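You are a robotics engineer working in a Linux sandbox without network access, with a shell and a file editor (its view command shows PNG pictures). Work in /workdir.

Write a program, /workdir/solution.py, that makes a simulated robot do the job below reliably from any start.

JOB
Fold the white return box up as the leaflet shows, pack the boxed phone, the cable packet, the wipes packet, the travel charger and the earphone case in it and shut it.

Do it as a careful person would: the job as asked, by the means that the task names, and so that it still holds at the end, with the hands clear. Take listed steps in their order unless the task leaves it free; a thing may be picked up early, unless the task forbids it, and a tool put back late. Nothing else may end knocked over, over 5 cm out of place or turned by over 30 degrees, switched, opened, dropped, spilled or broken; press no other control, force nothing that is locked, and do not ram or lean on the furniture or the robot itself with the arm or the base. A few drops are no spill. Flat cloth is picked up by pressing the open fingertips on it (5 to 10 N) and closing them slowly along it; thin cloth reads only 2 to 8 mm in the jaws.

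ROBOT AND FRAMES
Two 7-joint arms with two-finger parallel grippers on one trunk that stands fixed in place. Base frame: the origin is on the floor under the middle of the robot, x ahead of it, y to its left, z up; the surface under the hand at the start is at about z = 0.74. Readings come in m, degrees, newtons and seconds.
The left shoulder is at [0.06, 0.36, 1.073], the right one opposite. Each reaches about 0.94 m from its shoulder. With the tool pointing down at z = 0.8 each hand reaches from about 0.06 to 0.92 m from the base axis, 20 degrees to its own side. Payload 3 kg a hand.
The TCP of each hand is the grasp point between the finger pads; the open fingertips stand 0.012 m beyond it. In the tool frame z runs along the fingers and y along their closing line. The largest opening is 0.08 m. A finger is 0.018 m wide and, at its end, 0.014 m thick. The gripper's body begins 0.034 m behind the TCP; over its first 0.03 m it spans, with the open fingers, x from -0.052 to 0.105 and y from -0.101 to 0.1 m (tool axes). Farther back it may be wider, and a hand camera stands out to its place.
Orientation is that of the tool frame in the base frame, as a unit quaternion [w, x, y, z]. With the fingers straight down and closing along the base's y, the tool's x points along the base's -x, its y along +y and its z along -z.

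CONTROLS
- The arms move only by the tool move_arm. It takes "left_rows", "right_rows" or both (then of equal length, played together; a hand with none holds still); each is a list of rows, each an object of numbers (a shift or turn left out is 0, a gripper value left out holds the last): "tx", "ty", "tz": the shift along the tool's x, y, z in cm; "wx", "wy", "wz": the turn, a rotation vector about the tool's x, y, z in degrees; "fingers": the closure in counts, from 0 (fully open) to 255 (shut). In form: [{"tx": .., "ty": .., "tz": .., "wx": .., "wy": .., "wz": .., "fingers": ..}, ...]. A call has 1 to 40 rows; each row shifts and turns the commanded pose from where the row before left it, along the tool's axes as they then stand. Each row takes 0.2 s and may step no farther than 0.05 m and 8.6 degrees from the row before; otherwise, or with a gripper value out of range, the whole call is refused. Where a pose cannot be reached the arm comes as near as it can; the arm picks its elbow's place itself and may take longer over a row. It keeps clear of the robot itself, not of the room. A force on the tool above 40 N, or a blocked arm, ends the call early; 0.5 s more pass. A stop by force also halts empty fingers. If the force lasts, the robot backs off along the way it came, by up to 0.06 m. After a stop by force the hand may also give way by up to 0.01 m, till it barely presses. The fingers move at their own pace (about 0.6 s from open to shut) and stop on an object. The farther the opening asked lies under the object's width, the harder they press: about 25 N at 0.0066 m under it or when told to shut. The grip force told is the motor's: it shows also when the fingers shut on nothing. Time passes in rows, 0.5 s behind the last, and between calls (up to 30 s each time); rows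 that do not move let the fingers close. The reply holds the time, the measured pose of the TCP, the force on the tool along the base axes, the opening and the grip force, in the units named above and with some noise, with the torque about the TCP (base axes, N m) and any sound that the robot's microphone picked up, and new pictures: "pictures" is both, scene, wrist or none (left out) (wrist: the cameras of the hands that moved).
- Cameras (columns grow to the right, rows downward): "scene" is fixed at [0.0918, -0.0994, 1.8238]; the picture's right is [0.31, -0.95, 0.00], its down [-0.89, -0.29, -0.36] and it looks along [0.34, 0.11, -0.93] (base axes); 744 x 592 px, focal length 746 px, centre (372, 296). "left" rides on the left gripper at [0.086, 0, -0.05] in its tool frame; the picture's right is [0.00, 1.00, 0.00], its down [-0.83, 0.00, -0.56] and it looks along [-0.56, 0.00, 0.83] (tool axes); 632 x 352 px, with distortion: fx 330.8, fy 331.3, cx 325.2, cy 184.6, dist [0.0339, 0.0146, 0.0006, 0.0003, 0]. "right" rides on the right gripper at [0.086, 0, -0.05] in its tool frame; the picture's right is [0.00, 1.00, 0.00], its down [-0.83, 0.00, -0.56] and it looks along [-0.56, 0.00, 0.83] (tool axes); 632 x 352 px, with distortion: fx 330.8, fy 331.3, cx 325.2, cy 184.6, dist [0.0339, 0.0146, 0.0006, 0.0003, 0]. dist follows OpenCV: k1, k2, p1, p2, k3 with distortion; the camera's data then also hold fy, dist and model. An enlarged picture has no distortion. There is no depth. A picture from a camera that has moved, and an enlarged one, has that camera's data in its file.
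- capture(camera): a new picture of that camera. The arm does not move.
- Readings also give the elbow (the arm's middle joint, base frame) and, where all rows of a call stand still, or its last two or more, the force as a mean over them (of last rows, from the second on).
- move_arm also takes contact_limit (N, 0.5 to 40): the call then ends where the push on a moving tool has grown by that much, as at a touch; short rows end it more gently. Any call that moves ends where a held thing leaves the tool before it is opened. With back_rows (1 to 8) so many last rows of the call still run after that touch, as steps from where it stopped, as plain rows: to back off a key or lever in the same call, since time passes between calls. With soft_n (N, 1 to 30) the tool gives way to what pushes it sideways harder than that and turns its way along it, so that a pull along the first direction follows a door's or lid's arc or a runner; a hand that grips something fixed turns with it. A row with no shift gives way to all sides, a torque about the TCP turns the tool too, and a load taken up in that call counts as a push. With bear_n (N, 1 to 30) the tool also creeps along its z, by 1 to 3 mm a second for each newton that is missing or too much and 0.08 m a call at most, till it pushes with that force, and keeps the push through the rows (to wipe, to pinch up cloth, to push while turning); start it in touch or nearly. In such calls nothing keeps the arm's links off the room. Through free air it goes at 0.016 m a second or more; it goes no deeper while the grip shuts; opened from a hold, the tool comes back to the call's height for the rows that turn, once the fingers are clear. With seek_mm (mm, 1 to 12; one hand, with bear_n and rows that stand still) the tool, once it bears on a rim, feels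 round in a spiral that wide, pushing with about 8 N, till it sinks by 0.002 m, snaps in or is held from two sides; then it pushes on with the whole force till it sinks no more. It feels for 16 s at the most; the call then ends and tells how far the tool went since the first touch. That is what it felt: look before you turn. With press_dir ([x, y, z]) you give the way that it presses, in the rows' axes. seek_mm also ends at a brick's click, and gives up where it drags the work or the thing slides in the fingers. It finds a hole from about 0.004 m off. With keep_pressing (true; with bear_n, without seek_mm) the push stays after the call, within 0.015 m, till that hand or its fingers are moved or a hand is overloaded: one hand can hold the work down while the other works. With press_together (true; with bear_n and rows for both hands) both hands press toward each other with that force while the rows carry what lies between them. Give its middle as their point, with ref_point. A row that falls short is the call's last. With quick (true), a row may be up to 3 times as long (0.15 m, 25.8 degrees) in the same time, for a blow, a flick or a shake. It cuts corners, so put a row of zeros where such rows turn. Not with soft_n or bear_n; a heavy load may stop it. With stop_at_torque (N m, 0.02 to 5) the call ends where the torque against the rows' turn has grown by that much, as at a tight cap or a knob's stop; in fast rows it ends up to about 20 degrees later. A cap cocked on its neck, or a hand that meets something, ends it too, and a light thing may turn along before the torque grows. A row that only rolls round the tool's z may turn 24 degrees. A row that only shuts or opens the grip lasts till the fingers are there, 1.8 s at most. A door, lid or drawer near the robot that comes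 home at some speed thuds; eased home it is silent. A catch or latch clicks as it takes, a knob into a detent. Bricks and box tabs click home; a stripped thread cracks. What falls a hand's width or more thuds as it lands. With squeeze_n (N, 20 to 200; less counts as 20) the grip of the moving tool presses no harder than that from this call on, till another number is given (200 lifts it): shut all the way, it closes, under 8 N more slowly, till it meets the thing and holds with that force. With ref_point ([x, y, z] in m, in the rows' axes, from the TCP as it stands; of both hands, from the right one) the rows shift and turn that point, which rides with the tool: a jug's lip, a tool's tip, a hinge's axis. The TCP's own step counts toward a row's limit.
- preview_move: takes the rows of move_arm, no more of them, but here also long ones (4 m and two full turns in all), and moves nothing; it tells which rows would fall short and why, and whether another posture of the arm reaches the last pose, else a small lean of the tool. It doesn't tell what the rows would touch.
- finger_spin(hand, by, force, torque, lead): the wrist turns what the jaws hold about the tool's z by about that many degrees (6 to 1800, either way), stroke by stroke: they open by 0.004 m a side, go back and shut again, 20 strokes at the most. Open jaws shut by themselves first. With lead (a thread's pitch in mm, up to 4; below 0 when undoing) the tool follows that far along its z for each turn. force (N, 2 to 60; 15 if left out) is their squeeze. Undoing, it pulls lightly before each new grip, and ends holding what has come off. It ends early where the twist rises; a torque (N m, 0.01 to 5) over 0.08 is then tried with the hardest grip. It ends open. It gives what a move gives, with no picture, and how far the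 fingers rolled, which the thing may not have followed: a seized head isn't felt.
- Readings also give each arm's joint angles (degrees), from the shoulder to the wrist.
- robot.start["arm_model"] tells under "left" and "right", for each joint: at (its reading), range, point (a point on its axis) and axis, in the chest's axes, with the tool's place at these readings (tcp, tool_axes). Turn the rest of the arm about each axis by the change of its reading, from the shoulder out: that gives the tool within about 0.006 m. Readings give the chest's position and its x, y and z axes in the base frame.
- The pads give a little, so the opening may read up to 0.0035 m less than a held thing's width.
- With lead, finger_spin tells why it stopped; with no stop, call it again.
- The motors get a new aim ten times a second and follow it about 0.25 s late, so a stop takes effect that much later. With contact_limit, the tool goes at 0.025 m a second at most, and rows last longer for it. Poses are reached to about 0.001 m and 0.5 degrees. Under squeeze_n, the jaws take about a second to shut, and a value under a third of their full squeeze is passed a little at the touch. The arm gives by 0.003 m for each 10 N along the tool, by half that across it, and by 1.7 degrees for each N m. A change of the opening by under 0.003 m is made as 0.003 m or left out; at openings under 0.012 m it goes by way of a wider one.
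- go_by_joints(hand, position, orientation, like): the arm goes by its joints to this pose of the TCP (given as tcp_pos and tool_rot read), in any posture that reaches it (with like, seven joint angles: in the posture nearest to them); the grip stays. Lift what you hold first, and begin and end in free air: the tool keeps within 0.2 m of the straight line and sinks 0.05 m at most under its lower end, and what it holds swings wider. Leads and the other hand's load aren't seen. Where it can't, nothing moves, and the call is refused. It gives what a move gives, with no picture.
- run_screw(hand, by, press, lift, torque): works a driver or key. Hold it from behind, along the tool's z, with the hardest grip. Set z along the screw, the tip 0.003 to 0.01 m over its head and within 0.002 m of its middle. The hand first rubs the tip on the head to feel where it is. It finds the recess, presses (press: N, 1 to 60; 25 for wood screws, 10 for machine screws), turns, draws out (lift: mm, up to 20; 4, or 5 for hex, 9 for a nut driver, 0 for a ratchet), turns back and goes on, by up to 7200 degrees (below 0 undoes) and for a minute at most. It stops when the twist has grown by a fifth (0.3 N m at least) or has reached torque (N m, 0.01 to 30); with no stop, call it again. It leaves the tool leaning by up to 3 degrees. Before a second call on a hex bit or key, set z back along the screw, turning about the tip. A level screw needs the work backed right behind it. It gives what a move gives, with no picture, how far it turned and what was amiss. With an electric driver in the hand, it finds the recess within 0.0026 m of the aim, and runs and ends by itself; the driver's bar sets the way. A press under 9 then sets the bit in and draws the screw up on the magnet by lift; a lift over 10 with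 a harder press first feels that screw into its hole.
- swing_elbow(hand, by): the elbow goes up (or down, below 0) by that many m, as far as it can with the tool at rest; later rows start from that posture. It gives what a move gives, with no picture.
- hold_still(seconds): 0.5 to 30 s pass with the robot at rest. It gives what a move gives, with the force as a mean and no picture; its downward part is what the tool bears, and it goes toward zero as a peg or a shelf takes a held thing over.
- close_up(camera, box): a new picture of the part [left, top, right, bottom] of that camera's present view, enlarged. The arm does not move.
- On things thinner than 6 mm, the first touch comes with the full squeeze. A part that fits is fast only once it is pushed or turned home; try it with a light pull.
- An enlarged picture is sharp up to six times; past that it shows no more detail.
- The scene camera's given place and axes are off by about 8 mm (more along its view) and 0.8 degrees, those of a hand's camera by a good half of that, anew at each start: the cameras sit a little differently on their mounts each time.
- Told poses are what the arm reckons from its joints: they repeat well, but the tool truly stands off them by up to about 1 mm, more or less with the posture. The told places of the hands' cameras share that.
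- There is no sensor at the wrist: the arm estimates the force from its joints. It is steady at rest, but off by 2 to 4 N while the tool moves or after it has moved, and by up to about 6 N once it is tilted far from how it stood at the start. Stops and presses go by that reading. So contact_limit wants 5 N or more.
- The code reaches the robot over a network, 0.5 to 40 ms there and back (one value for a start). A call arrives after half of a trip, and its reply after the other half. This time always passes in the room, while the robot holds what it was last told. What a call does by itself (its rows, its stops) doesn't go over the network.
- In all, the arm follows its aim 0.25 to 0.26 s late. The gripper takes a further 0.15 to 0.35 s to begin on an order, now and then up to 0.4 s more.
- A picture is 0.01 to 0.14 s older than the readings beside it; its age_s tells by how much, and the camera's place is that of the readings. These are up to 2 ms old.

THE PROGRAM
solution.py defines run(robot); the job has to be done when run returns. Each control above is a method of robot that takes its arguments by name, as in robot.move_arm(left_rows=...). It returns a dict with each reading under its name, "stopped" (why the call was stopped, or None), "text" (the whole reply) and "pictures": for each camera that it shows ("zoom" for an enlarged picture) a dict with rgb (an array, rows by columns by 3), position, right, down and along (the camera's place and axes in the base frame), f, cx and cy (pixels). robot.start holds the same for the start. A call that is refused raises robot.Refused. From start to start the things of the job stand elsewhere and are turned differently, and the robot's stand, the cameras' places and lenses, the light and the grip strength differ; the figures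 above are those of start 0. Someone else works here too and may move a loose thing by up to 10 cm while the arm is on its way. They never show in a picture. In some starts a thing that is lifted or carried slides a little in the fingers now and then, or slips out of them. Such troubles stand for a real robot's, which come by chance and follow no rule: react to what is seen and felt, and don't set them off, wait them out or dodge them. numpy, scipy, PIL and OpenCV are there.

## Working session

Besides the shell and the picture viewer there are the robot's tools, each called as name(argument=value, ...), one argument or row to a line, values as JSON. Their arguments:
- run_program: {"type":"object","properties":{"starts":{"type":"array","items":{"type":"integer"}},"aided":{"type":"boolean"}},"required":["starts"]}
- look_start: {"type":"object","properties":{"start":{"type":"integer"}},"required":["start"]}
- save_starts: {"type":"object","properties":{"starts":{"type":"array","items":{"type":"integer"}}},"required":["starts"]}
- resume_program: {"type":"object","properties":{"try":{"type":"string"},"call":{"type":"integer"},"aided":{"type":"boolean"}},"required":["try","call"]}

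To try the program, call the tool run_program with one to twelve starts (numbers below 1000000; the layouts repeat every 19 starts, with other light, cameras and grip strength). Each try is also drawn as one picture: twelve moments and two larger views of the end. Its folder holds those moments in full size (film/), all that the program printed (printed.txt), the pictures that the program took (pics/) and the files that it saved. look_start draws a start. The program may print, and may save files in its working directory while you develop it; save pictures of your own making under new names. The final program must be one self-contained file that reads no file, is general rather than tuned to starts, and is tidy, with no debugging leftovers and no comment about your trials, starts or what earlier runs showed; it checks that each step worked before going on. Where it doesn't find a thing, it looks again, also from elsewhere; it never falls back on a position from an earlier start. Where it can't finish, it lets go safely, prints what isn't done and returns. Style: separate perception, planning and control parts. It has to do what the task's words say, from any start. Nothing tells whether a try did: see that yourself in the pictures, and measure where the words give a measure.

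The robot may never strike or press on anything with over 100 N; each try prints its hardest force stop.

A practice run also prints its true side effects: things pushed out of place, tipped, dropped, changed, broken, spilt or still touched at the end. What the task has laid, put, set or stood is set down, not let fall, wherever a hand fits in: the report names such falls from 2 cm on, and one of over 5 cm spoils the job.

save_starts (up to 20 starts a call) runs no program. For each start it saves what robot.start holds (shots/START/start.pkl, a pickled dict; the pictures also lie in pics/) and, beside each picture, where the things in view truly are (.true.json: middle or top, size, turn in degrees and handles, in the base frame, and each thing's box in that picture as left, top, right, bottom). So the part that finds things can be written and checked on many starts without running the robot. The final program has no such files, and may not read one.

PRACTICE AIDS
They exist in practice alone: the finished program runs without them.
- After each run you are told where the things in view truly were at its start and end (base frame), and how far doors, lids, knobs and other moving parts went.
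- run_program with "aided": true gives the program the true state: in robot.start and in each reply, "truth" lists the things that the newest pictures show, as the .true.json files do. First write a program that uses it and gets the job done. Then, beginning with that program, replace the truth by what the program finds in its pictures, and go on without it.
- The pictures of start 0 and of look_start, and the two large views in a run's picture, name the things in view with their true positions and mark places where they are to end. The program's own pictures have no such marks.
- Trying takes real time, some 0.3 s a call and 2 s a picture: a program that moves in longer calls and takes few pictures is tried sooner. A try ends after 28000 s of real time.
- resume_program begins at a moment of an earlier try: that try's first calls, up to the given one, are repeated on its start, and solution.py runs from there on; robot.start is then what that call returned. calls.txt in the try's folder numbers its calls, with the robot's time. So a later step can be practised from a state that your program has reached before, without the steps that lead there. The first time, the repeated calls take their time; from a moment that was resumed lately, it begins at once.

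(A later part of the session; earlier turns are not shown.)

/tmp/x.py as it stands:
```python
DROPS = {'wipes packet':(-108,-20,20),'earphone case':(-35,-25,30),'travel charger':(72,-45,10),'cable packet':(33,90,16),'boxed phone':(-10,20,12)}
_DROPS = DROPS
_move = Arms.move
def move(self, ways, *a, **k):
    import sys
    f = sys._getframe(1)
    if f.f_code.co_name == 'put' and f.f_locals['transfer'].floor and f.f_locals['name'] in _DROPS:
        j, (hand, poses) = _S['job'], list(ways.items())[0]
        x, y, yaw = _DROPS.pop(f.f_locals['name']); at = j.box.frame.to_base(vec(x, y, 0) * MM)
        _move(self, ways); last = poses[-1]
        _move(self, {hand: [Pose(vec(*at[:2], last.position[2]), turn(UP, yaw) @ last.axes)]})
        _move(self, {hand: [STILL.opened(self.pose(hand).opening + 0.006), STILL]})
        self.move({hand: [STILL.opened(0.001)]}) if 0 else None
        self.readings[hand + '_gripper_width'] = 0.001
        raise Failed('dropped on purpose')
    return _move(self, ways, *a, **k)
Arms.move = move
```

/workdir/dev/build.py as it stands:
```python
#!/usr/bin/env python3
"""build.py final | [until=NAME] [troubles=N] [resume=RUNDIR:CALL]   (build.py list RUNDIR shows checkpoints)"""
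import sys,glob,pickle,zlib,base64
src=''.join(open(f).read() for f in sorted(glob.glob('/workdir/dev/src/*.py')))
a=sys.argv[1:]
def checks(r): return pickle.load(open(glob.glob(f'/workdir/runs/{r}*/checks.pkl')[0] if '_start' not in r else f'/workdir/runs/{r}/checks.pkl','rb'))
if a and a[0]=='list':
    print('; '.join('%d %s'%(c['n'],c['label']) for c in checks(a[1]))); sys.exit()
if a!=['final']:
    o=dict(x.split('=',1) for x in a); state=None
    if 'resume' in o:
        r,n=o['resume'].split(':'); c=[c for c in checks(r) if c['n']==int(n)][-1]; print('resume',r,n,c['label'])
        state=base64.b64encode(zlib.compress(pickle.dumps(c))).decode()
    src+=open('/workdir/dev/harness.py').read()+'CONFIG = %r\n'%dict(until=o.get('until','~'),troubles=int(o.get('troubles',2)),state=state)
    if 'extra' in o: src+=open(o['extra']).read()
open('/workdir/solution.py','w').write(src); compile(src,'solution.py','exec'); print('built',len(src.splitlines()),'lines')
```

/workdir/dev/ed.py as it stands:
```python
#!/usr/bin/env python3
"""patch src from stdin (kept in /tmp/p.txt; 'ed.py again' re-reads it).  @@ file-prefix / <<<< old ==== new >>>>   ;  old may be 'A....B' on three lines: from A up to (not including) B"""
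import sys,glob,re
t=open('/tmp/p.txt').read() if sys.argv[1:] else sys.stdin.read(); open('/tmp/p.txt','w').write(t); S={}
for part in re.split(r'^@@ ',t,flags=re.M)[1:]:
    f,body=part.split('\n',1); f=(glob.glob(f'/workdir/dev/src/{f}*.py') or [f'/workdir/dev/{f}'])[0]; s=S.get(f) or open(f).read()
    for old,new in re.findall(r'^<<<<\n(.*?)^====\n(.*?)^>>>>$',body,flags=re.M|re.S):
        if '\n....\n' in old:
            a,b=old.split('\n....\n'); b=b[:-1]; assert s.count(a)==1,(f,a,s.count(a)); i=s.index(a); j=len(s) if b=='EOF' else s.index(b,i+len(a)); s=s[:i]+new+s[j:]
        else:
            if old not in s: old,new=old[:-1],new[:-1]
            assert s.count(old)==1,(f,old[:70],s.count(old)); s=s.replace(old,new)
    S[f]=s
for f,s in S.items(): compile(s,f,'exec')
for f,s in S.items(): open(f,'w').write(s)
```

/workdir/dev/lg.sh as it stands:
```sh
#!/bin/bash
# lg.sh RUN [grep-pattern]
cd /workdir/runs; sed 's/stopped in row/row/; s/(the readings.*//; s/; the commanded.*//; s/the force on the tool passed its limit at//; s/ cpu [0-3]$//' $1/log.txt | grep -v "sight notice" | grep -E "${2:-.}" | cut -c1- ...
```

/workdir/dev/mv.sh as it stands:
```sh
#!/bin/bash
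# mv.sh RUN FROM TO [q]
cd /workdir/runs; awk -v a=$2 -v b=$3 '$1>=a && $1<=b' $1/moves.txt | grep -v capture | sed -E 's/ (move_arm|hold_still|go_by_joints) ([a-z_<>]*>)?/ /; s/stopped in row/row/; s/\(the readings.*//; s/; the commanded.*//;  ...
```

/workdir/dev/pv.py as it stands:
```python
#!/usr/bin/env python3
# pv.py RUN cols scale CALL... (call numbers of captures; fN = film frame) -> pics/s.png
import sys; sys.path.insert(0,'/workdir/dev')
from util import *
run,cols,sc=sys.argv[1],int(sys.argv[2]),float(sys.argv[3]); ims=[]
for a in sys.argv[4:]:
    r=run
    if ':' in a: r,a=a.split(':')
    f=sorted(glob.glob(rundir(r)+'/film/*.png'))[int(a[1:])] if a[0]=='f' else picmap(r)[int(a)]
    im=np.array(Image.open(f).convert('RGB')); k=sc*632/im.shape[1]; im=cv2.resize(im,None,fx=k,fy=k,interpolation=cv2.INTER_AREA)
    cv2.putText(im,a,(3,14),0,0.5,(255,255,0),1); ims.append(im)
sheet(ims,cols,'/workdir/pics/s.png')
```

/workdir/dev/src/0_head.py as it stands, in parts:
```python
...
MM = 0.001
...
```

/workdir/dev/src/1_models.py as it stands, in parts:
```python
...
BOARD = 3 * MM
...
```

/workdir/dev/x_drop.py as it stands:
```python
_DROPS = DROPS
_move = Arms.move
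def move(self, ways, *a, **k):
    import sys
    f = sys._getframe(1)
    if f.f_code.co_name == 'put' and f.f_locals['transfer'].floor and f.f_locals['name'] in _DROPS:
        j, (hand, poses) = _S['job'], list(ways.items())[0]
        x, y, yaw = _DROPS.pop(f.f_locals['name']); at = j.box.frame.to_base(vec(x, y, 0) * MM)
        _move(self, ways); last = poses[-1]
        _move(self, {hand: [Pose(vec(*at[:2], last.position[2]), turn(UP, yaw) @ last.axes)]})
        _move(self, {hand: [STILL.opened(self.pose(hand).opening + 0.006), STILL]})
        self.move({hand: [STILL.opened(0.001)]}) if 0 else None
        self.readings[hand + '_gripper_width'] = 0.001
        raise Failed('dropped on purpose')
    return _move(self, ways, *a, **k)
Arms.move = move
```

```bash
cd /workdir/dev; ./lg.sh 063_start3 '' 200 | sed -n '/find_fallen/,$p' | grep -v "no way"; python3 pv.py 063_start3 3 1 $(grep "sight find_fallen" ../runs/063_start3/log.txt | cut -d' ' -f1)
```

```text
488 t700 sight find_fallen wipes packet err[-0.3 -1.8] 0.7 wh 1.00 lv 0 mf 0.2 tilt 0/180 true in box [-147.4 -32.0 9.0] 83.9
488 t700 PRINT Trouble packing the wipes packet: dropped on purpose.
496 t714 sight move_thing wipes packet err[0.2 1.6] 1.8 wh 0.94 lv 0 mf 0.6 tilt 0/180 true in box [-147.4 -32.0 9.0] 83.9
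500 t720 put wipes packet left [0.73 0.05 86.79] -> [0.69 0.30 85.75] lean 0
506 t728 sight put wipes packet err[-0.4 2.0] -0.1 wh 1.00 lv 0 mf 0.1 tilt 0/180 true in box [-112.2 -276.8 9.0] 83.9
511 t734 sight move_thing wipes packet err[-0.6 1.8] -0.4 wh 1.00 lv 0 mf 0.1 tilt 0/180 true in box [-112.2 -276.8 9.0] 83.9
515 t738 put wipes packet left [0.69 0.30 84.61] -> [0.60 0.06 271.13] lean 0
518 t744 look move_thing moved 1 err[-0.2 0.2] 0.2 
523 t752 sight put wipes packet err[-0.1 2.5] 0.6 wh 1.00 lv 3 mf 0.1 tilt 0/180 true in box [-19.6 -36.8 12.0] 89.8
523 t752 == pack the earphone case
529 t759 sight move_thing earphone case err[1.1 -0.8] 0.1 wh 1.00 lv 0 mf 0.2 true in box [109.7 482.5 11.0] 80.8
533 t764 put earphone case right [0.49 -0.47 82.06] -> [0.65 0.04 271.25] lean 0
538 t774 sight find_fallen earphone case err[-3.1 -1.7] 0.3 wh 1.00 lv 17 mf 0.2 tilt 13/0 true in box [-36.4 -26.5 32.0] -59.2
538 t774 PRINT Trouble packing the earphone case: dropped on purpose.
549 t790 sight move_thing earphone case err[1.6 -1.0] 0.3 wh 1.00 lv 18 mf 0.2 tilt 1/0 true in box [-36.4 -26.5 32.0] -59.2
553 t795 put earphone case left [0.62 0.05 122.25] -> [0.66 0.37 122.33] lean 15
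559 t805 sight put earphone case err[-0.5 2.0] 0.1 wh 1.00 lv 0 mf 0.2 true in box [-86.5 -354.4 11.0] -58.2
564 t810 sight move_thing earphone case err[-0.3 2.0] 0.8 wh 1.00 lv 0 mf 0.2 true in box [-86.5 -354.4 11.0] -58.2
568 t816 put earphone case left [0.66 0.38 123.79] -> [0.65 0.04 271.25] lean 0
571 t822 look move_thing moved 2 err[0.6 -1.1] 0.3 
576 t830 sight put earphone case err[-0.5 2.0] 1.0 wh 0.64 lv 3 mf 0.2 true in box [-68.0 -14.4 14.0] 89.7
576 t830 == pack the travel charger
583 t839 sight move_thing travel charger err[-0.0 -2.4] 0.0 wh 1.00 lv 0 mf 0.5 true in box [139.3 363.1 11.0] 55.7
587 t845 put travel charger right [0.45 -0.35 57.02] -> [0.51 -0.00 271.25] lean 0
592 t855 sight find_fallen travel charger err[-6.9 2.2] -4.4 wh 1.00 lv 3 mf 1.9 true in box [69.4 -45.5 14.0] -80.3
592 t855 PRINT Trouble packing the travel charger: dropped on purpose.
608 t898 PRINT Stopped: no success in packing the travel charger. Not done: pack the travel charger; pack the cable packet; pack the boxed phone; shut the box.
613 t906 end cpu 46 side+ 89 side- 89 front 90 top 87 inner 93 back 22 lid 7 flap 58 wing+ 88 wing- 86 ear++ 90 ear+- 90 ear-+ 90 ear-- 90
```

View /workdir/pics/s.png

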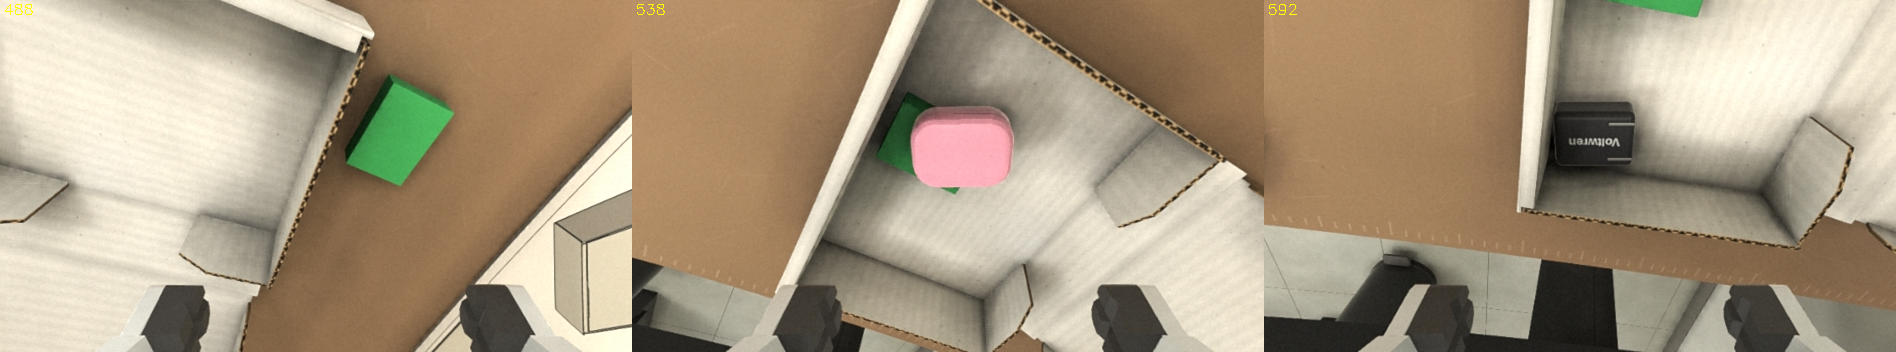

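```bash
cd /workdir/dev; (echo "DROPS = {'cable packet':(33,90,16),'boxed phone':(-10,20,12)}"; cat x_drop.py) > /tmp/x.py; python3 build.py resume=054_start3:528 extra=/tmp/x.py troubles=5
```

```text
resume 054_start3 528 packing the cable packet
built 2401 lines
```

resume_program(
  try="054_start3",
  call=528,
  aided=true,
)

```text
start 3: the program ran to its end; ended at 818 s after 38 calls; force stops 0; side effects: rb cable was dropped, not set down; cable packet was let fall 5 cm into its place; picture: runs/064_start3/film.png
truly, at the start (base frame, m): white return box middle [0.659, 0.028, 0.741], turned -175.0 degrees; boxed phone middle [0.47, 0.34, 0.748], turned 66.0 degrees; white return box inside top [0.659, 0.027, 0.743], turned -175.0 degrees; cable packet middle [0.443, 0.12, 0.75], turned 137.0 degrees; wipes packet middle [0.667, -0.501, 0.749], turned 50.0 degrees; travel charger middle [0.496, -0.298, 0.751], turned -125.0 degrees; earphone case middle [0.484, -0.466, 0.751], turned -98.0 degrees; white return box wall top middle [0.647, 0.166, 0.741], turned to -0.0 degrees (shut 90.0, open 0.0); white return box inner wall middle [0.645, 0.195, 0.741], turned to -0.0 degrees (shut 90.0, open 0.0); white return box front wall middle [0.65, 0.136, 0.741], turned to -0.0 degrees (shut 90.0, open 0.0); white return box right front ear middle [0.522, 0.125, 0.741], turned to -0.0 degrees (shut 90.0, open 0.0); white return box left front ear middle [0.777, 0.146, 0.741], turned to -0.0 degrees (shut 90.0, open 0.0); white return box right side middle [0.531, 0.018, 0.741], turned to 0.0 degrees (shut 90.0, open 0.0); white return box left side middle [0.786, 0.039, 0.741], turned to 0.0 degrees (shut 90.0, open 0.0); white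 return box right lid wing middle [0.559, -0.195, 0.741], turned to 0.0 degrees (shut 90.0, open 0.0); white return box back wall middle [0.668, -0.079, 0.741], turned to -0.0 degrees (shut 90.0, open 0.0)
truly, at the end (base frame, m): white return box middle [0.583, 0.02, 0.741], turned -179.0 degrees; boxed phone middle [0.47, 0.34, 0.748], turned 66.0 degrees; white return box inside top [0.583, 0.018, 0.743], turned -179.0 degrees; cable packet middle [0.544, -0.073, 0.761], turned -160.0 degrees; wipes packet middle [0.603, 0.056, 0.752], turned -89.0 degrees; travel charger middle [0.514, -0.002, 0.754], turned 91.0 degrees; earphone case middle [0.651, 0.036, 0.754], turned 91.0 degrees; white return box right back ear middle [0.512, -0.056, 0.768], turned to 97.3 degrees (shut 90.0, open 0.0); white return box right lid wing middle [0.489, -0.172, 0.818], turned to 88.3 degrees (shut 90.0, open 0.0); white return box lid middle [0.587, -0.178, 0.798], turned to 7.9 degrees (shut 90.0, open 0.0); white return box back wall middle [0.585, -0.087, 0.751], turned to 21.4 degrees (shut 90.0, open 0.0); white return box left back ear middle [0.657, -0.057, 0.768], turned to 90.3 degrees (shut 90.0, open 0.0); white return box lid flap middle [0.588, -0.245, 0.858], turned to 58.5 degrees (shut 90.0, open 0.0); white return box left lid wing middle [0.685, -0.169, 0.818], turned to 86.5 degrees (shut 90.0, open 0.0); white return box right side middle [0.481, 0.018, 0.768], turned to 89.0 degrees (shut 90.0, open 0.0); white return box wall top middle [0.582, 0.098, 0.795], turned to 86.6 degrees (shut 90.0, open 0.0)
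truly, parts that move: white return box wall top turns from 90 (shut) to 0 (open) degrees: -0 at the start, -0 to 86.7 on the way, 86.6 at the end; white return box inner wall turns from 90 (shut) to 0 (open) degrees: -0 at the start, -0 to 92.6 on the way, 92.6 at the end; white return box front wall turns from 90 (shut) to 0 (open) degrees: -0 at the start, -0 to 89.5 on the way, 89.5 at the end; white return box right front ear turns from 90 (shut) to 0 (open) degrees: -0 at the start, -0 to -0 on the way, -0 at the end; white return box left front ear turns from 90 (shut) to 0 (open) degrees: -0 at the start, -0 to -0 on the way, -0 at the end; white return box right side turns from 90 (shut) to 0 (open) degrees: 0 at the start, 0 to 89 on the way, 89 at the end; white return box left side turns from 90 (shut) to 0 (open) degrees: 0 at the start, 0 to 89 on the way, 89 at the end; white return box right lid wing turns from 90 (shut) to 0 (open) degrees: 0 at the start, 0 to 88.3 on the way, 88.3 at the end
Trouble packing the cable packet: dropped on purpose.
Trouble packing the cable packet: the right hand stopped: stopped in row 1 (right hand): the force on the tool changed by as much as was asked; the commanded pose now lies on the row's line, as far along as the tool got.
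Trouble packing the cable packet: there is no way to move the cable packet.
Trouble packing the cable packet: there is no way to move the cable packet.
Trouble packing the cable packet: there is no way to move the cable packet.
Trouble packing the cable packet: there is no way to move the cable packet.
```

```bash
cd /workdir/dev; ./lg.sh 064_start3 '' 200 | sed -n '/find_fallen/,$p' | grep -v "no way"; ./mv.sh 064_start3 545 562;  python3 pv.py 064_start3 3 1 $(grep -E "sight (find_fallen|move_thing)" ../runs/064_start3/log.txt | cut -d' ' -f1 | tail -2) f11
```

```text
545 t782 sight find_fallen cable packet err[0.7 2.1] -0.2 wh 1.00 lv 9 mf 0.3 tilt 20/19 true in box [41.0 92.8 21.0] 19.7
545 t782 PRINT Trouble packing the cable packet: dropped on purpose.
555 t799 sight move_thing cable packet err[4.6 0.0] 0.3 wh 0.78 lv 0 mf 0.8 tilt 0/19 true in box [41.0 92.8 21.0] 19.7
557 t801 PRINT Trouble packing the cable packet: the right hand stopped: row 1 (right hand): the force on the tool changed by as much as was asked
566 t818 end cpu 18 side+ 89 side- 89 front 90 top 87 inner 93 back 21 lid 8 flap 58 wing+ 88 wing- 86 ear++ 97 ear+- 90 ear-+ 90 ear-- 90
546 t782.6 let_go l [33.3 90.8 139.3] F[2 2 -0] w79.6
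547 t783.7 rise l [33.2 90.8 183.9] F[1 -0 -1] w79.6
548 t784.4 let_go r [140.5 346.6 410.0] F[-1 -1 -1] w79.9
549 t791.7 swing l [22.9 -129.7 332.9] F[-0 1 -1] w79.6
550 t793.3 swing l [125.9 -313.4 410.0] F[1 2 1] w79.6
551 t794.5 swing r [140.6 346.7 410.1] F[-0 -1 -1] w58.1
552 t796.2 swing r [51.1 230.0 329.6] F[-0 0 -1] w58.1
553 t797.9 swing r [29.3 83.1 184.7] F[0 -1 -1] w58.1
554 t798.8 move_thing r [29.6 83.6 112.4] F[-1 -1 -2] w58.1
556 t800.0 take r [25.6 85.7 39.3] F[-1 -1 -2] w58.1
557 t801.3 take r [25.4 85.0 31.8] F[-1 -2 0] w57.8 row 1 (right hand): the force on the tool changed by as much as was asked
558 t802.0 let_go l [125.9 -313.2 409.9] F[1 2 2] w79.6
559 t803.0 let_go r [24.2 88.1 33.0] F[-3 3 4] w68.7
560 t804.6 rise r [24.2 89.1 184.2] F[-1 -2 -1] w70.0
561 t808.2 let_go l [125.9 -313.1 409.9] F[1 2 2] w79.6
562 t809.3 let_go r [24.0 89.1 183.8] F[-1 -2 -1] w79.9
```

View /workdir/pics/s.png

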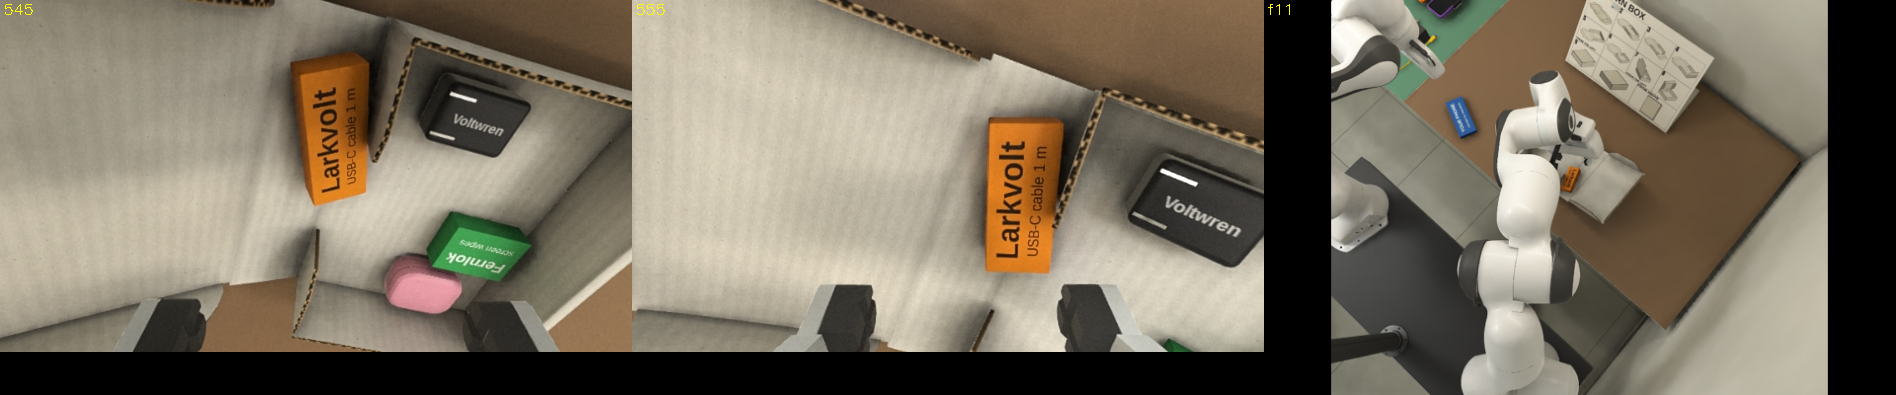

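```bash
cd /workdir/dev; python3 ed.py <<'END'
@@ 8
<<<<
        if seen and not (there and (seen.misfit > 1.3 * MM or np.linalg.norm(seen.frame.origin - frame.origin) > 0.02)):
====
        if seen and (not there or seen.misfit < 1.3 * MM and np.linalg.norm(seen.frame.origin - frame.origin) < 0.02
                     and (seen.whole > 0.85 or not level > BOARD)):
>>>>
END
python3 - <<'END'
s=open('/workdir/dev/src/8_job.py').read()
s=s.replace("and (seen.whole > 0.85 or not level > BOARD)):","and (seen.whole > 0.85 or level <= BOARD)):")
open('/workdir/dev/src/8_job.py','w').write(s)
END
python3 build.py troubles=5
```

```text
built 2385 lines
```

run_program(
  starts=[0,4,8,10,11,12,13,14,15,16,1,18],
  aided=true,
)

```text
start 0: the program ran to its end; ended at 741 s after 481 calls; force stops 2, the hardest at 40 N; side effects: none; picture: runs/065_start0/film.png
truly, at the start (base frame, m): white return box middle [0.462, 0.033, 0.741], turned 163.0 degrees; boxed phone middle [0.413, 0.399, 0.748], turned 134.0 degrees; white return box inside top [0.461, 0.031, 0.743], turned 163.0 degrees; cable packet middle [0.342, 0.261, 0.75], turned 105.0 degrees; wipes packet middle [0.598, -0.187, 0.749], turned 23.0 degrees; travel charger middle [0.551, -0.36, 0.751], turned -103.0 degrees; earphone case middle [0.347, -0.419, 0.751], turned 111.0 degrees; white return box left lid wing middle [0.513, -0.207, 0.741], turned to 0.0 degrees (shut 90.0, open 0.0); white return box inner wall middle [0.51, 0.193, 0.741], turned to -0.0 degrees (shut 90.0, open 0.0); white return box wall top middle [0.501, 0.165, 0.741], turned to -0.0 degrees (shut 90.0, open 0.0); white return box front wall middle [0.493, 0.136, 0.741], turned to -0.0 degrees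 (shut 90.0, open 0.0); white return box lid flap middle [0.373, -0.264, 0.741], turned to 0.0 degrees (shut 90.0, open 0.0); white return box left back ear middle [0.554, -0.107, 0.741], turned to 0.0 degrees (shut 90.0, open 0.0); white return box lid middle [0.401, -0.17, 0.741], turned to -0.0 degrees (shut 90.0, open 0.0); white return box right front ear middle [0.37, 0.172, 0.741], turned to -0.0 degrees (shut 90.0, open 0.0); white return box left front ear middle [0.615, 0.099, 0.741], turned to -0.0 degrees (shut 90.0, open 0.0)
truly, at the end (base frame, m): white return box middle [0.466, 0.032, 0.741], turned 179.0 degrees; boxed phone middle [0.413, 0.399, 0.748], turned 134.0 degrees; white return box inside top [0.466, 0.03, 0.743], turned 179.0 degrees; cable packet middle [0.554, 0.328, 0.75], turned 126.0 degrees; wipes packet middle [0.661, -0.291, 0.749], turned 22.0 degrees; travel charger middle [0.551, -0.36, 0.751], turned -103.0 degrees; earphone case middle [0.347, -0.419, 0.751], turned 111.0 degrees; white return box lid flap middle [0.462, -0.239, 0.865], turned to 26.0 degrees (shut 90.0, open 0.0); white return box lid middle [0.463, -0.162, 0.806], turned to 4.4 degrees (shut 90.0, open 0.0); white return box right lid wing middle [0.345, -0.163, 0.808], turned to 0.4 degrees (shut 90.0, open 0.0); white return box left lid wing middle [0.58, -0.167, 0.808], turned to 0.3 degrees (shut 90.0, open 0.0); white return box wall top middle [0.467, 0.111, 0.795], turned to 85.5 degrees (shut 90.0, open 0.0); white return box front wall middle [0.467, 0.114, 0.768], turned to 89.5 degrees (shut 90.0, open 0.0); white return box inner wall middle [0.467, 0.107, 0.769], turned to 93.7 degrees (shut 90.0, open 0.0); white return box left front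 ear middle [0.54, 0.109, 0.769], turned to 89.6 degrees (shut 90.0, open 0.0)
truly, parts that move: white return box left lid wing turns from 90 (shut) to 0 (open) degrees: 0 at the start, 0 to 0.3 on the way, 0.3 at the end; white return box inner wall turns from 90 (shut) to 0 (open) degrees: -0 at the start, -0 to 125 on the way, 93.7 at the end; white return box wall top turns from 90 (shut) to 0 (open) degrees: -0 at the start, -3.1 to 85.9 on the way, 85.5 at the end; white return box front wall turns from 90 (shut) to 0 (open) degrees: -0 at the start, -0 to 90.6 on the way, 89.5 at the end; white return box lid flap turns from 90 (shut) to 0 (open) degrees: 0 at the start, 0 to 28.4 on the way, 26 at the end; white return box left back ear turns from 90 (shut) to 0 (open) degrees: 0 at the start, -28 to 153.8 on the way, 89.9 at the end; white return box lid turns from 90 (shut) to 0 (open) degrees: -0 at the start, -0.1 to 19.5 on the way, 4.4 at the end; white return box right front ear turns from 90 (shut) to 0 (open) degrees: -0 at the start, -48.8 to 153.3 on the way, 89.6 at the end
Trouble folding the wing: the right hand stopped: stopped in row 4 (right hand): the force on the tool passed its limit at 40 N (the readings are from after the stop); the commanded pose is now the measured one.
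Stopped: no success in folding the wing. Not done: fold the lid's wings and flap; pack the wipes packet; pack the earphone case; pack the travel charger; pack the cable packet; pack the boxed phone; shut the box.

start 4: the program ran to its end; ended at 640 s after 434 calls; force stops 1, the hardest at 40 N; side effects: none; picture: runs/065_start4/film.png
truly, at the start (base frame, m): white return box middle [0.526, -0.009, 0.741], turned -171.0 degrees; boxed phone middle [0.472, 0.268, 0.748], turned -12.0 degrees; white return box inside top [0.527, -0.011, 0.743], turned -171.0 degrees; cable packet middle [0.668, 0.226, 0.75], turned 157.0 degrees; wipes packet middle [0.788, -0.262, 0.749], turned 125.0 degrees; travel charger middle [0.615, -0.471, 0.751], turned 108.0 degrees; earphone case middle [0.416, -0.361, 0.751], turned 107.0 degrees; white return box right lid wing middle [0.442, -0.239, 0.741], turned to 0.0 degrees (shut 90.0, open 0.0); white return box lid flap middle [0.572, -0.316, 0.741], turned to 0.0 degrees (shut 90.0, open 0.0); white return box left front ear middle [0.637, 0.116, 0.741], turned to -0.0 degrees (shut 90.0, open 0.0); white return box lid middle [0.558, -0.218, 0.741], turned to 0.0 degrees (shut 90.0, open 0.0); leaflet middle [0.845, 0.043, 0.873], turned -96.0 degrees; white return box left side middle [0.653, 0.01, 0.741], turned to 0.0 degrees (shut 90.0, open 0.0); white return box wall top middle [0.506, 0.127, 0.741], turned to -0.0 degrees (shut 90.0, open 0.0); white return box front wall middle [0.51, 0.098, 0.741], turned to -0.0 degrees (shut 90.0, open 0.0); white return box inner wall middle [0.501, 0.156, 0.741], turned to -0.0 degrees (shut 90.0, open 0.0)
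truly, at the end (base frame, m): white return box middle [0.475, 0.023, 0.741], turned -178.0 degrees; boxed phone middle [0.474, 0.305, 0.748], turned 0.0 degrees; white return box inside top [0.475, 0.021, 0.743], turned -178.0 degrees; cable packet middle [0.668, 0.226, 0.75], turned 157.0 degrees; wipes packet middle [0.788, -0.262, 0.749], turned 125.0 degrees; travel charger middle [0.615, -0.471, 0.751], turned 108.0 degrees; earphone case middle [0.413, -0.398, 0.751], turned 106.0 degrees; white return box lid flap middle [0.484, -0.243, 0.871], turned to 23.0 degrees (shut 90.0, open 0.0); white return box lid middle [0.481, -0.169, 0.809], turned to 8.8 degrees (shut 90.0, open 0.0); white return box right lid wing middle [0.364, -0.175, 0.811], turned to 1.4 degrees (shut 90.0, open 0.0); white return box left lid wing middle [0.599, -0.168, 0.811], turned to 0.7 degrees (shut 90.0, open 0.0); white return box wall top middle [0.473, 0.101, 0.795], turned to 87.8 degrees (shut 90.0, open 0.0); white return box front wall middle [0.473, 0.105, 0.768], turned to 89.5 degrees (shut 90.0, open 0.0); white return box inner wall middle [0.473, 0.098, 0.769], turned to 91.4 degrees (shut 90.0, open 0.0)
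truly, parts that move: white return box right lid wing turns from 90 (shut) to 0 (open) degrees: 0 at the start, 0 to 1.6 on the way, 1.4 at the end; white return box lid flap turns from 90 (shut) to 0 (open) degrees: 0 at the start, 0 to 26.2 on the way, 23 at the end; white return box left front ear turns from 90 (shut) to 0 (open) degrees: -0 at the start, -27.8 to 155 on the way, 89.6 at the end; white return box lid turns from 90 (shut) to 0 (open) degrees: 0 at the start, -0.1 to 27.8 on the way, 8.8 at the end; white return box left side turns from 90 (shut) to 0 (open) degrees: 0 at the start, 0 to 148.3 on the way, 89.6 at the end; white return box wall top turns from 90 (shut) to 0 (open) degrees: -0 at the start, -0 to 88.2 on the way, 87.8 at the end; white return box front wall turns from 90 (shut) to 0 (open) degrees: -0 at the start, -0.2 to 90.6 on the way, 89.5 at the end; white return box inner wall turns from 90 (shut) to 0 (open) degrees: -0 at the start, -0 to 123.6 on the way, 91.4 at the end
Trouble folding the ear: the left hand stopped: stopped in row 15 (right hand): the force on the tool passed its limit at 40 N (the readings are from after the stop); the commanded pose is now the measured one.
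Stopped: no success in folding the wing. Not done: fold the lid's wings and flap; pack the wipes packet; pack the earphone case; pack the travel charger; pack the cable packet; pack the boxed phone; shut the box.

start 8: the program ran to its end; ended at 931 s after 611 calls; force stops 2, the hardest at 40 N; side effects: none; picture: runs/065_start8/film.png
truly, at the start (base frame, m): white return box middle [0.502, -0.014, 0.741], turned 177.0 degrees; boxed phone middle [0.452, 0.429, 0.748], turned -30.0 degrees; white return box inside top [0.502, -0.015, 0.743], turned 177.0 degrees; cable packet middle [0.37, 0.25, 0.75], turned -161.0 degrees; wipes packet middle [0.507, -0.411, 0.749], turned -101.0 degrees; travel charger middle [0.595, -0.471, 0.751], turned -32.0 degrees; earphone case middle [0.358, -0.402, 0.751], turned -89.0 degrees; white return box lid flap middle [0.484, -0.323, 0.741], turned to 0.0 degrees (shut 90.0, open 0.0); white return box lid middle [0.49, -0.225, 0.741], turned to 0.0 degrees (shut 90.0, open 0.0); white return box left lid wing middle [0.607, -0.235, 0.741], turned to 0.0 degrees (shut 90.0, open 0.0); white return box right front ear middle [0.381, 0.101, 0.741], turned to -0.0 degrees (shut 90.0, open 0.0); white return box right side middle [0.374, -0.006, 0.741], turned to 0.0 degrees (shut 90.0, open 0.0); white return box front wall middle [0.509, 0.094, 0.741], turned to -0.0 degrees (shut 90.0, open 0.0); white return box wall top middle [0.51, 0.124, 0.741], turned to -0.0 degrees (shut 90.0, open 0.0); white return box inner wall middle [0.512, 0.153, 0.741], turned to -0.0 degrees (shut 90.0, open 0.0); white return box right lid wing middle [0.372, -0.221, 0.741], turned to 0.0 degrees (shut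 90.0, open 0.0)
truly, at the end (base frame, m): white return box wall top middle [0.53, 0.116, 0.795], turned to 85.2 degrees (shut 90.0, open 0.0); white return box front wall middle [0.53, 0.12, 0.768], turned to 89.5 degrees (shut 90.0, open 0.0); white return box inner wall middle [0.53, 0.112, 0.769], turned to 94.0 degrees (shut 90.0, open 0.0)
truly, parts that move: white return box lid flap turns from 90 (shut) to 0 (open) degrees: 0 at the start, 0 to 105.4 on the way, 85.7 at the end; white return box lid turns from 90 (shut) to 0 (open) degrees: 0 at the start, -0.1 to 94.1 on the way, 94.1 at the end; white return box left lid wing turns from 90 (shut) to 0 (open) degrees: 0 at the start, 0 to 147.7 on the way, 88.1 at the end; white return box right front ear turns from 90 (shut) to 0 (open) degrees: -0 at the start, -42.4 to 153.8 on the way, 89.6 at the end; white return box right side turns from 90 (shut) to 0 (open) degrees: 0 at the start, 0 to 152.1 on the way, 89.6 at the end; white return box front wall turns from 90 (shut) to 0 (open) degrees: -0 at the start, -0 to 90.6 on the way, 89.5 at the end; white return box wall top turns from 90 (shut) to 0 (open) degrees: -0 at the start, -0.2 to 86.4 on the way, 85.2 at the end; white return box inner wall turns from 90 (shut) to 0 (open) degrees: -0 at the start, -0 to 124.6 on the way, 94 at the end
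Trouble folding the side: the left hand stopped: stopped in row 4 (left hand): the force on the tool passed its limit at 40 N (the readings are from after the stop); the commanded pose is now the measured one.
Trouble folding the side: the left hand stopped: stopped in row 4 (left hand): the force on the tool passed its limit at 40 N (the readings are from after the stop); the commanded pose is now the measured one.
Trouble packing the boxed phone: the box is not in sight.
The box is folded, packed and shut.

start 10: the program ran to its end; ended at 914 s after 627 calls; force stops 2, the hardest at 40 N; side effects: none; picture: runs/065_start10/film.png
truly, at the start (base frame, m): white return box middle [0.554, 0.002, 0.741], turned 167.0 degrees; boxed phone middle [0.466, 0.348, 0.748], turned -63.0 degrees; white return box inside top [0.553, 0.0, 0.743], turned 167.0 degrees; cable packet middle [0.722, 0.277, 0.75], turned -42.0 degrees; wipes packet middle [0.713, -0.371, 0.749], turned -65.0 degrees; travel charger middle [0.76, -0.106, 0.751], turned 34.0 degrees; earphone case middle [0.553, -0.421, 0.751], turned 22.0 degrees; white return box lid flap middle [0.482, -0.3, 0.741], turned to 0.0 degrees (shut 90.0, open 0.0); white return box right front ear middle [0.454, 0.136, 0.741], turned to -0.0 degrees (shut 90.0, open 0.0); white return box left lid wing middle [0.619, -0.234, 0.741], turned to 0.0 degrees (shut 90.0, open 0.0); white return box inner wall middle [0.592, 0.165, 0.741], turned to -0.0 degrees (shut 90.0, open 0.0); white return box lid middle [0.505, -0.204, 0.741], turned to -0.0 degrees (shut 90.0, open 0.0); white return box wall top middle [0.586, 0.136, 0.741], turned to -0.0 degrees (shut 90.0, open 0.0); white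 return box front wall middle [0.579, 0.107, 0.741], turned to -0.0 degrees (shut 90.0, open 0.0); white return box right side middle [0.429, 0.031, 0.741], turned to 0.0 degrees (shut 90.0, open 0.0); white return box left back ear middle [0.654, -0.132, 0.741], turned to 0.0 degrees (shut 90.0, open 0.0)
truly, at the end (base frame, m): white return box middle [0.59, 0.038, 0.741], turned 177.0 degrees; white return box inside top [0.59, 0.036, 0.743], turned 177.0 degrees; white return box wall top middle [0.594, 0.117, 0.795], turned to 87.1 degrees (shut 90.0, open 0.0)
truly, parts that move: white return box lid flap turns from 90 (shut) to 0 (open) degrees: 0 at the start, 0 to 102.2 on the way, 85.4 at the end; white return box right front ear turns from 90 (shut) to 0 (open) degrees: -0 at the start, -44.2 to 153.4 on the way, 89.6 at the end; white return box left lid wing turns from 90 (shut) to 0 (open) degrees: 0 at the start, 0 to 147.7 on the way, 88.1 at the end; white return box inner wall turns from 90 (shut) to 0 (open) degrees: -0 at the start, -0 to 124.1 on the way, 92.1 at the end; white return box lid turns from 90 (shut) to 0 (open) degrees: -0 at the start, -0.1 to 94.4 on the way, 94.4 at the end; white return box wall top turns from 90 (shut) to 0 (open) degrees: -0 at the start, -0 to 87.4 on the way, 87.1 at the end; white return box front wall turns from 90 (shut) to 0 (open) degrees: -0 at the start, -0 to 90.6 on the way, 89.5 at the end; white return box right side turns from 90 (shut) to 0 (open) degrees: 0 at the start, 0 to 152.6 on the way, 89.6 at the end
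Trouble folding the side: the left hand stopped: stopped in row 4 (right hand): the force on the tool passed its limit at 40 N (the readings are from after the stop); the commanded pose is now the measured one.
Trouble folding the side: the left hand stopped: stopped in row 7 (right hand): the force on the tool passed its limit at 40 N (the readings are from after the stop); the commanded pose is now the measured one.
The box is folded, packed and shut.

start 11: the program ran to its end; ended at 902 s after 591 calls; force stops 0; side effects: none; picture: runs/065_start11/film.png
truly, at the start (base frame, m): white return box middle [0.616, -0.077, 0.741], turned -176.0 degrees; boxed phone middle [0.53, 0.256, 0.748], turned 130.0 degrees; white return box inside top [0.616, -0.079, 0.743], turned -176.0 degrees; cable packet middle [0.654, 0.288, 0.75], turned -129.0 degrees; wipes packet middle [0.818, -0.409, 0.749], turned 137.0 degrees; travel charger middle [0.734, -0.466, 0.751], turned 2.0 degrees; earphone case middle [0.632, -0.5, 0.751], turned -98.0 degrees; white return box right lid wing middle [0.515, -0.3, 0.741], turned to 0.0 degrees (shut 90.0, open 0.0); white return box inner wall middle [0.603, 0.09, 0.741], turned to -0.0 degrees (shut 90.0, open 0.0); white return box right back ear middle [0.496, -0.194, 0.741], turned to 0.0 degrees (shut 90.0, open 0.0); white return box wall top middle [0.605, 0.06, 0.741], turned to -0.0 degrees (shut 90.0, open 0.0); white return box lid flap middle [0.639, -0.386, 0.741], turned to 0.0 degrees (shut 90.0, open 0.0); white return box lid middle [0.632, -0.288, 0.741], turned to 0.0 degrees (shut 90.0, open 0.0); white return box front wall middle [0.607, 0.03, 0.741], turned to -0.0 degrees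 (shut 90.0, open 0.0); white return box left front ear middle [0.735, 0.04, 0.741], turned to -0.0 degrees (shut 90.0, open 0.0); white return box back wall middle [0.624, -0.185, 0.741], turned to -0.0 degrees (shut 90.0, open 0.0)
truly, at the end (base frame, m): white return box wall top middle [0.613, 0.117, 0.795], turned to 86.5 degrees (shut 90.0, open 0.0)
truly, parts that move: white return box right lid wing turns from 90 (shut) to 0 (open) degrees: 0 at the start, 0 to 149.7 on the way, 88 at the end; white return box inner wall turns from 90 (shut) to 0 (open) degrees: -0 at the start, -0 to 125 on the way, 92.7 at the end; white return box right back ear turns from 90 (shut) to 0 (open) degrees: 0 at the start, -47.4 to 153.7 on the way, 89.5 at the end; white return box wall top turns from 90 (shut) to 0 (open) degrees: -0 at the start, -0 to 86.9 on the way, 86.5 at the end; white return box lid flap turns from 90 (shut) to 0 (open) degrees: 0 at the start, 0 to 103.4 on the way, 86.6 at the end; white return box lid turns from 90 (shut) to 0 (open) degrees: 0 at the start, -0.1 to 93.4 on the way, 93.4 at the end; white return box front wall turns from 90 (shut) to 0 (open) degrees: -0 at the start, -0.1 to 90.6 on the way, 89.5 at the end; white return box left front ear turns from 90 (shut) to 0 (open) degrees: -0 at the start, -25.1 to 155.1 on the way, 89.6 at the end
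The box is folded, packed and shut.

start 12: the program ran to its end; ended at 931 s after 608 calls; force stops 3, the hardest at 40 N; side effects: none; picture: runs/065_start12/film.png
truly, at the start (base frame, m): white return box middle [0.515, -0.162, 0.741], turned 159.0 degrees; boxed phone middle [0.388, 0.224, 0.748], turned -41.0 degrees; white return box inside top [0.514, -0.163, 0.743], turned 159.0 degrees; cable packet middle [0.629, 0.165, 0.75], turned -21.0 degrees; travel charger middle [0.718, -0.523, 0.751], turned -114.0 degrees; earphone case middle [0.663, -0.368, 0.751], turned -171.0 degrees; white return box inner wall middle [0.574, -0.005, 0.741], turned to -0.0 degrees (shut 90.0, open 0.0); white return box left front ear middle [0.672, -0.107, 0.741], turned to -0.0 degrees (shut 90.0, open 0.0); white return box wall top middle [0.564, -0.033, 0.741], turned to -0.0 degrees (shut 90.0, open 0.0); leaflet middle [0.842, -0.157, 0.873], turned -98.0 degrees; white return box front wall middle [0.553, -0.061, 0.741], turned to -0.0 degrees (shut 90.0, open 0.0); white return box left lid wing middle [0.548, -0.404, 0.741], turned to 0.0 degrees (shut 90.0, open 0.0); white return box left side middle [0.634, -0.207, 0.741], turned to 0.0 degrees (shut 90.0, open 0.0); white return box lid middle [0.439, -0.359, 0.741], turned to 0.0 degrees (shut 90.0, open 0.0); white return box left back ear middle [0.596, -0.308, 0.741], turned to 0.0 degrees (shut 90.0, open 0.0); white return box lid flap middle [0.404, -0.451, 0.741], turned to 0.0 degrees (shut 90.0, open 0.0)
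truly, at the end (base frame, m): white return box middle [0.513, 0.033, 0.741], turned 179.0 degrees; boxed phone middle [0.434, 0.315, 0.748], turned 0.0 degrees; white return box inside top [0.512, 0.032, 0.743], turned 179.0 degrees; cable packet middle [0.465, 0.06, 0.753], turned -1.0 degrees; wipes packet middle [0.533, 0.069, 0.752], turned 89.0 degrees; travel charger middle [0.442, 0.013, 0.754], turned 89.0 degrees; earphone case middle [0.583, 0.047, 0.754], turned 89.0 degrees; white return box front wall middle [0.514, 0.115, 0.768], turned to 89.5 degrees (shut 90.0, open 0.0); white return box wall top middle [0.514, 0.112, 0.795], turned to 86.3 degrees (shut 90.0, open 0.0); white return box inner wall middle [0.514, 0.108, 0.769], turned to 92.9 degrees (shut 90.0, open 0.0); white return box right side middle [0.411, 0.036, 0.768], turned to 89.0 degrees (shut 90.0, open 0.0); white return box lid flap middle [0.507, -0.224, 0.869], turned to 60.0 degrees (shut 90.0, open 0.0); white return box left side middle [0.614, 0.031, 0.768], turned to 89.9 degrees (shut 90.0, open 0.0); white return box right back ear middle [0.438, -0.043, 0.769], turned to 90.4 degrees (shut 90.0, open 0.0); white return box right lid wing middle [0.411, -0.15, 0.826], turned to 87.7 degrees (shut 90.0, open 0.0); white return box lid middle [0.508, -0.16, 0.807], turned to 3.6 degrees (shut 90.0, open 0.0)
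truly, parts that move: white return box inner wall turns from 90 (shut) to 0 (open) degrees: -0 at the start, -0 to 125 on the way, 92.9 at the end; white return box left front ear turns from 90 (shut) to 0 (open) degrees: -0 at the start, -28.7 to 153.3 on the way, 89.6 at the end; white return box wall top turns from 90 (shut) to 0 (open) degrees: -0 at the start, -1.4 to 86.7 on the way, 86.3 at the end; white return box front wall turns from 90 (shut) to 0 (open) degrees: -0 at the start, -0 to 90.6 on the way, 89.5 at the end; white return box left lid wing turns from 90 (shut) to 0 (open) degrees: 0 at the start, 0 to 148.9 on the way, 87.4 at the end; white return box left side turns from 90 (shut) to 0 (open) degrees: 0 at the start, 0 to 148.6 on the way, 89.9 at the end; white return box lid turns from 90 (shut) to 0 (open) degrees: 0 at the start, -0.1 to 17.3 on the way, 3.6 at the end; white return box left back ear turns from 90 (shut) to 0 (open) degrees: 0 at the start, -29.1 to 154 on the way, 89.9 at the end
Trouble making room: the left hand stopped: stopped in row 1 (left hand): the force on the tool passed its limit at 40 N (the readings are from after the stop); the commanded pose is now the measured one.
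Trouble folding the side: the left hand stopped: stopped in row 4 (left hand): the force on the tool passed its limit at 40 N (the readings are from after the stop); the commanded pose is now the measured one.
Trouble folding the side: the left hand stopped: stopped in row 1 (left hand): the force on the tool passed its limit at 40 N (the readings are from after the stop); the commanded pose is now the measured one.
Trouble packing the boxed phone: the box is not in sight.
Trouble packing the boxed phone: the box is not in sight.
Trouble packing the boxed phone: the box is not in sight.

start 13: the program ran to its end; ended at 819 s after 548 calls; force stops 0; side effects: none; picture: runs/065_start13/film.png
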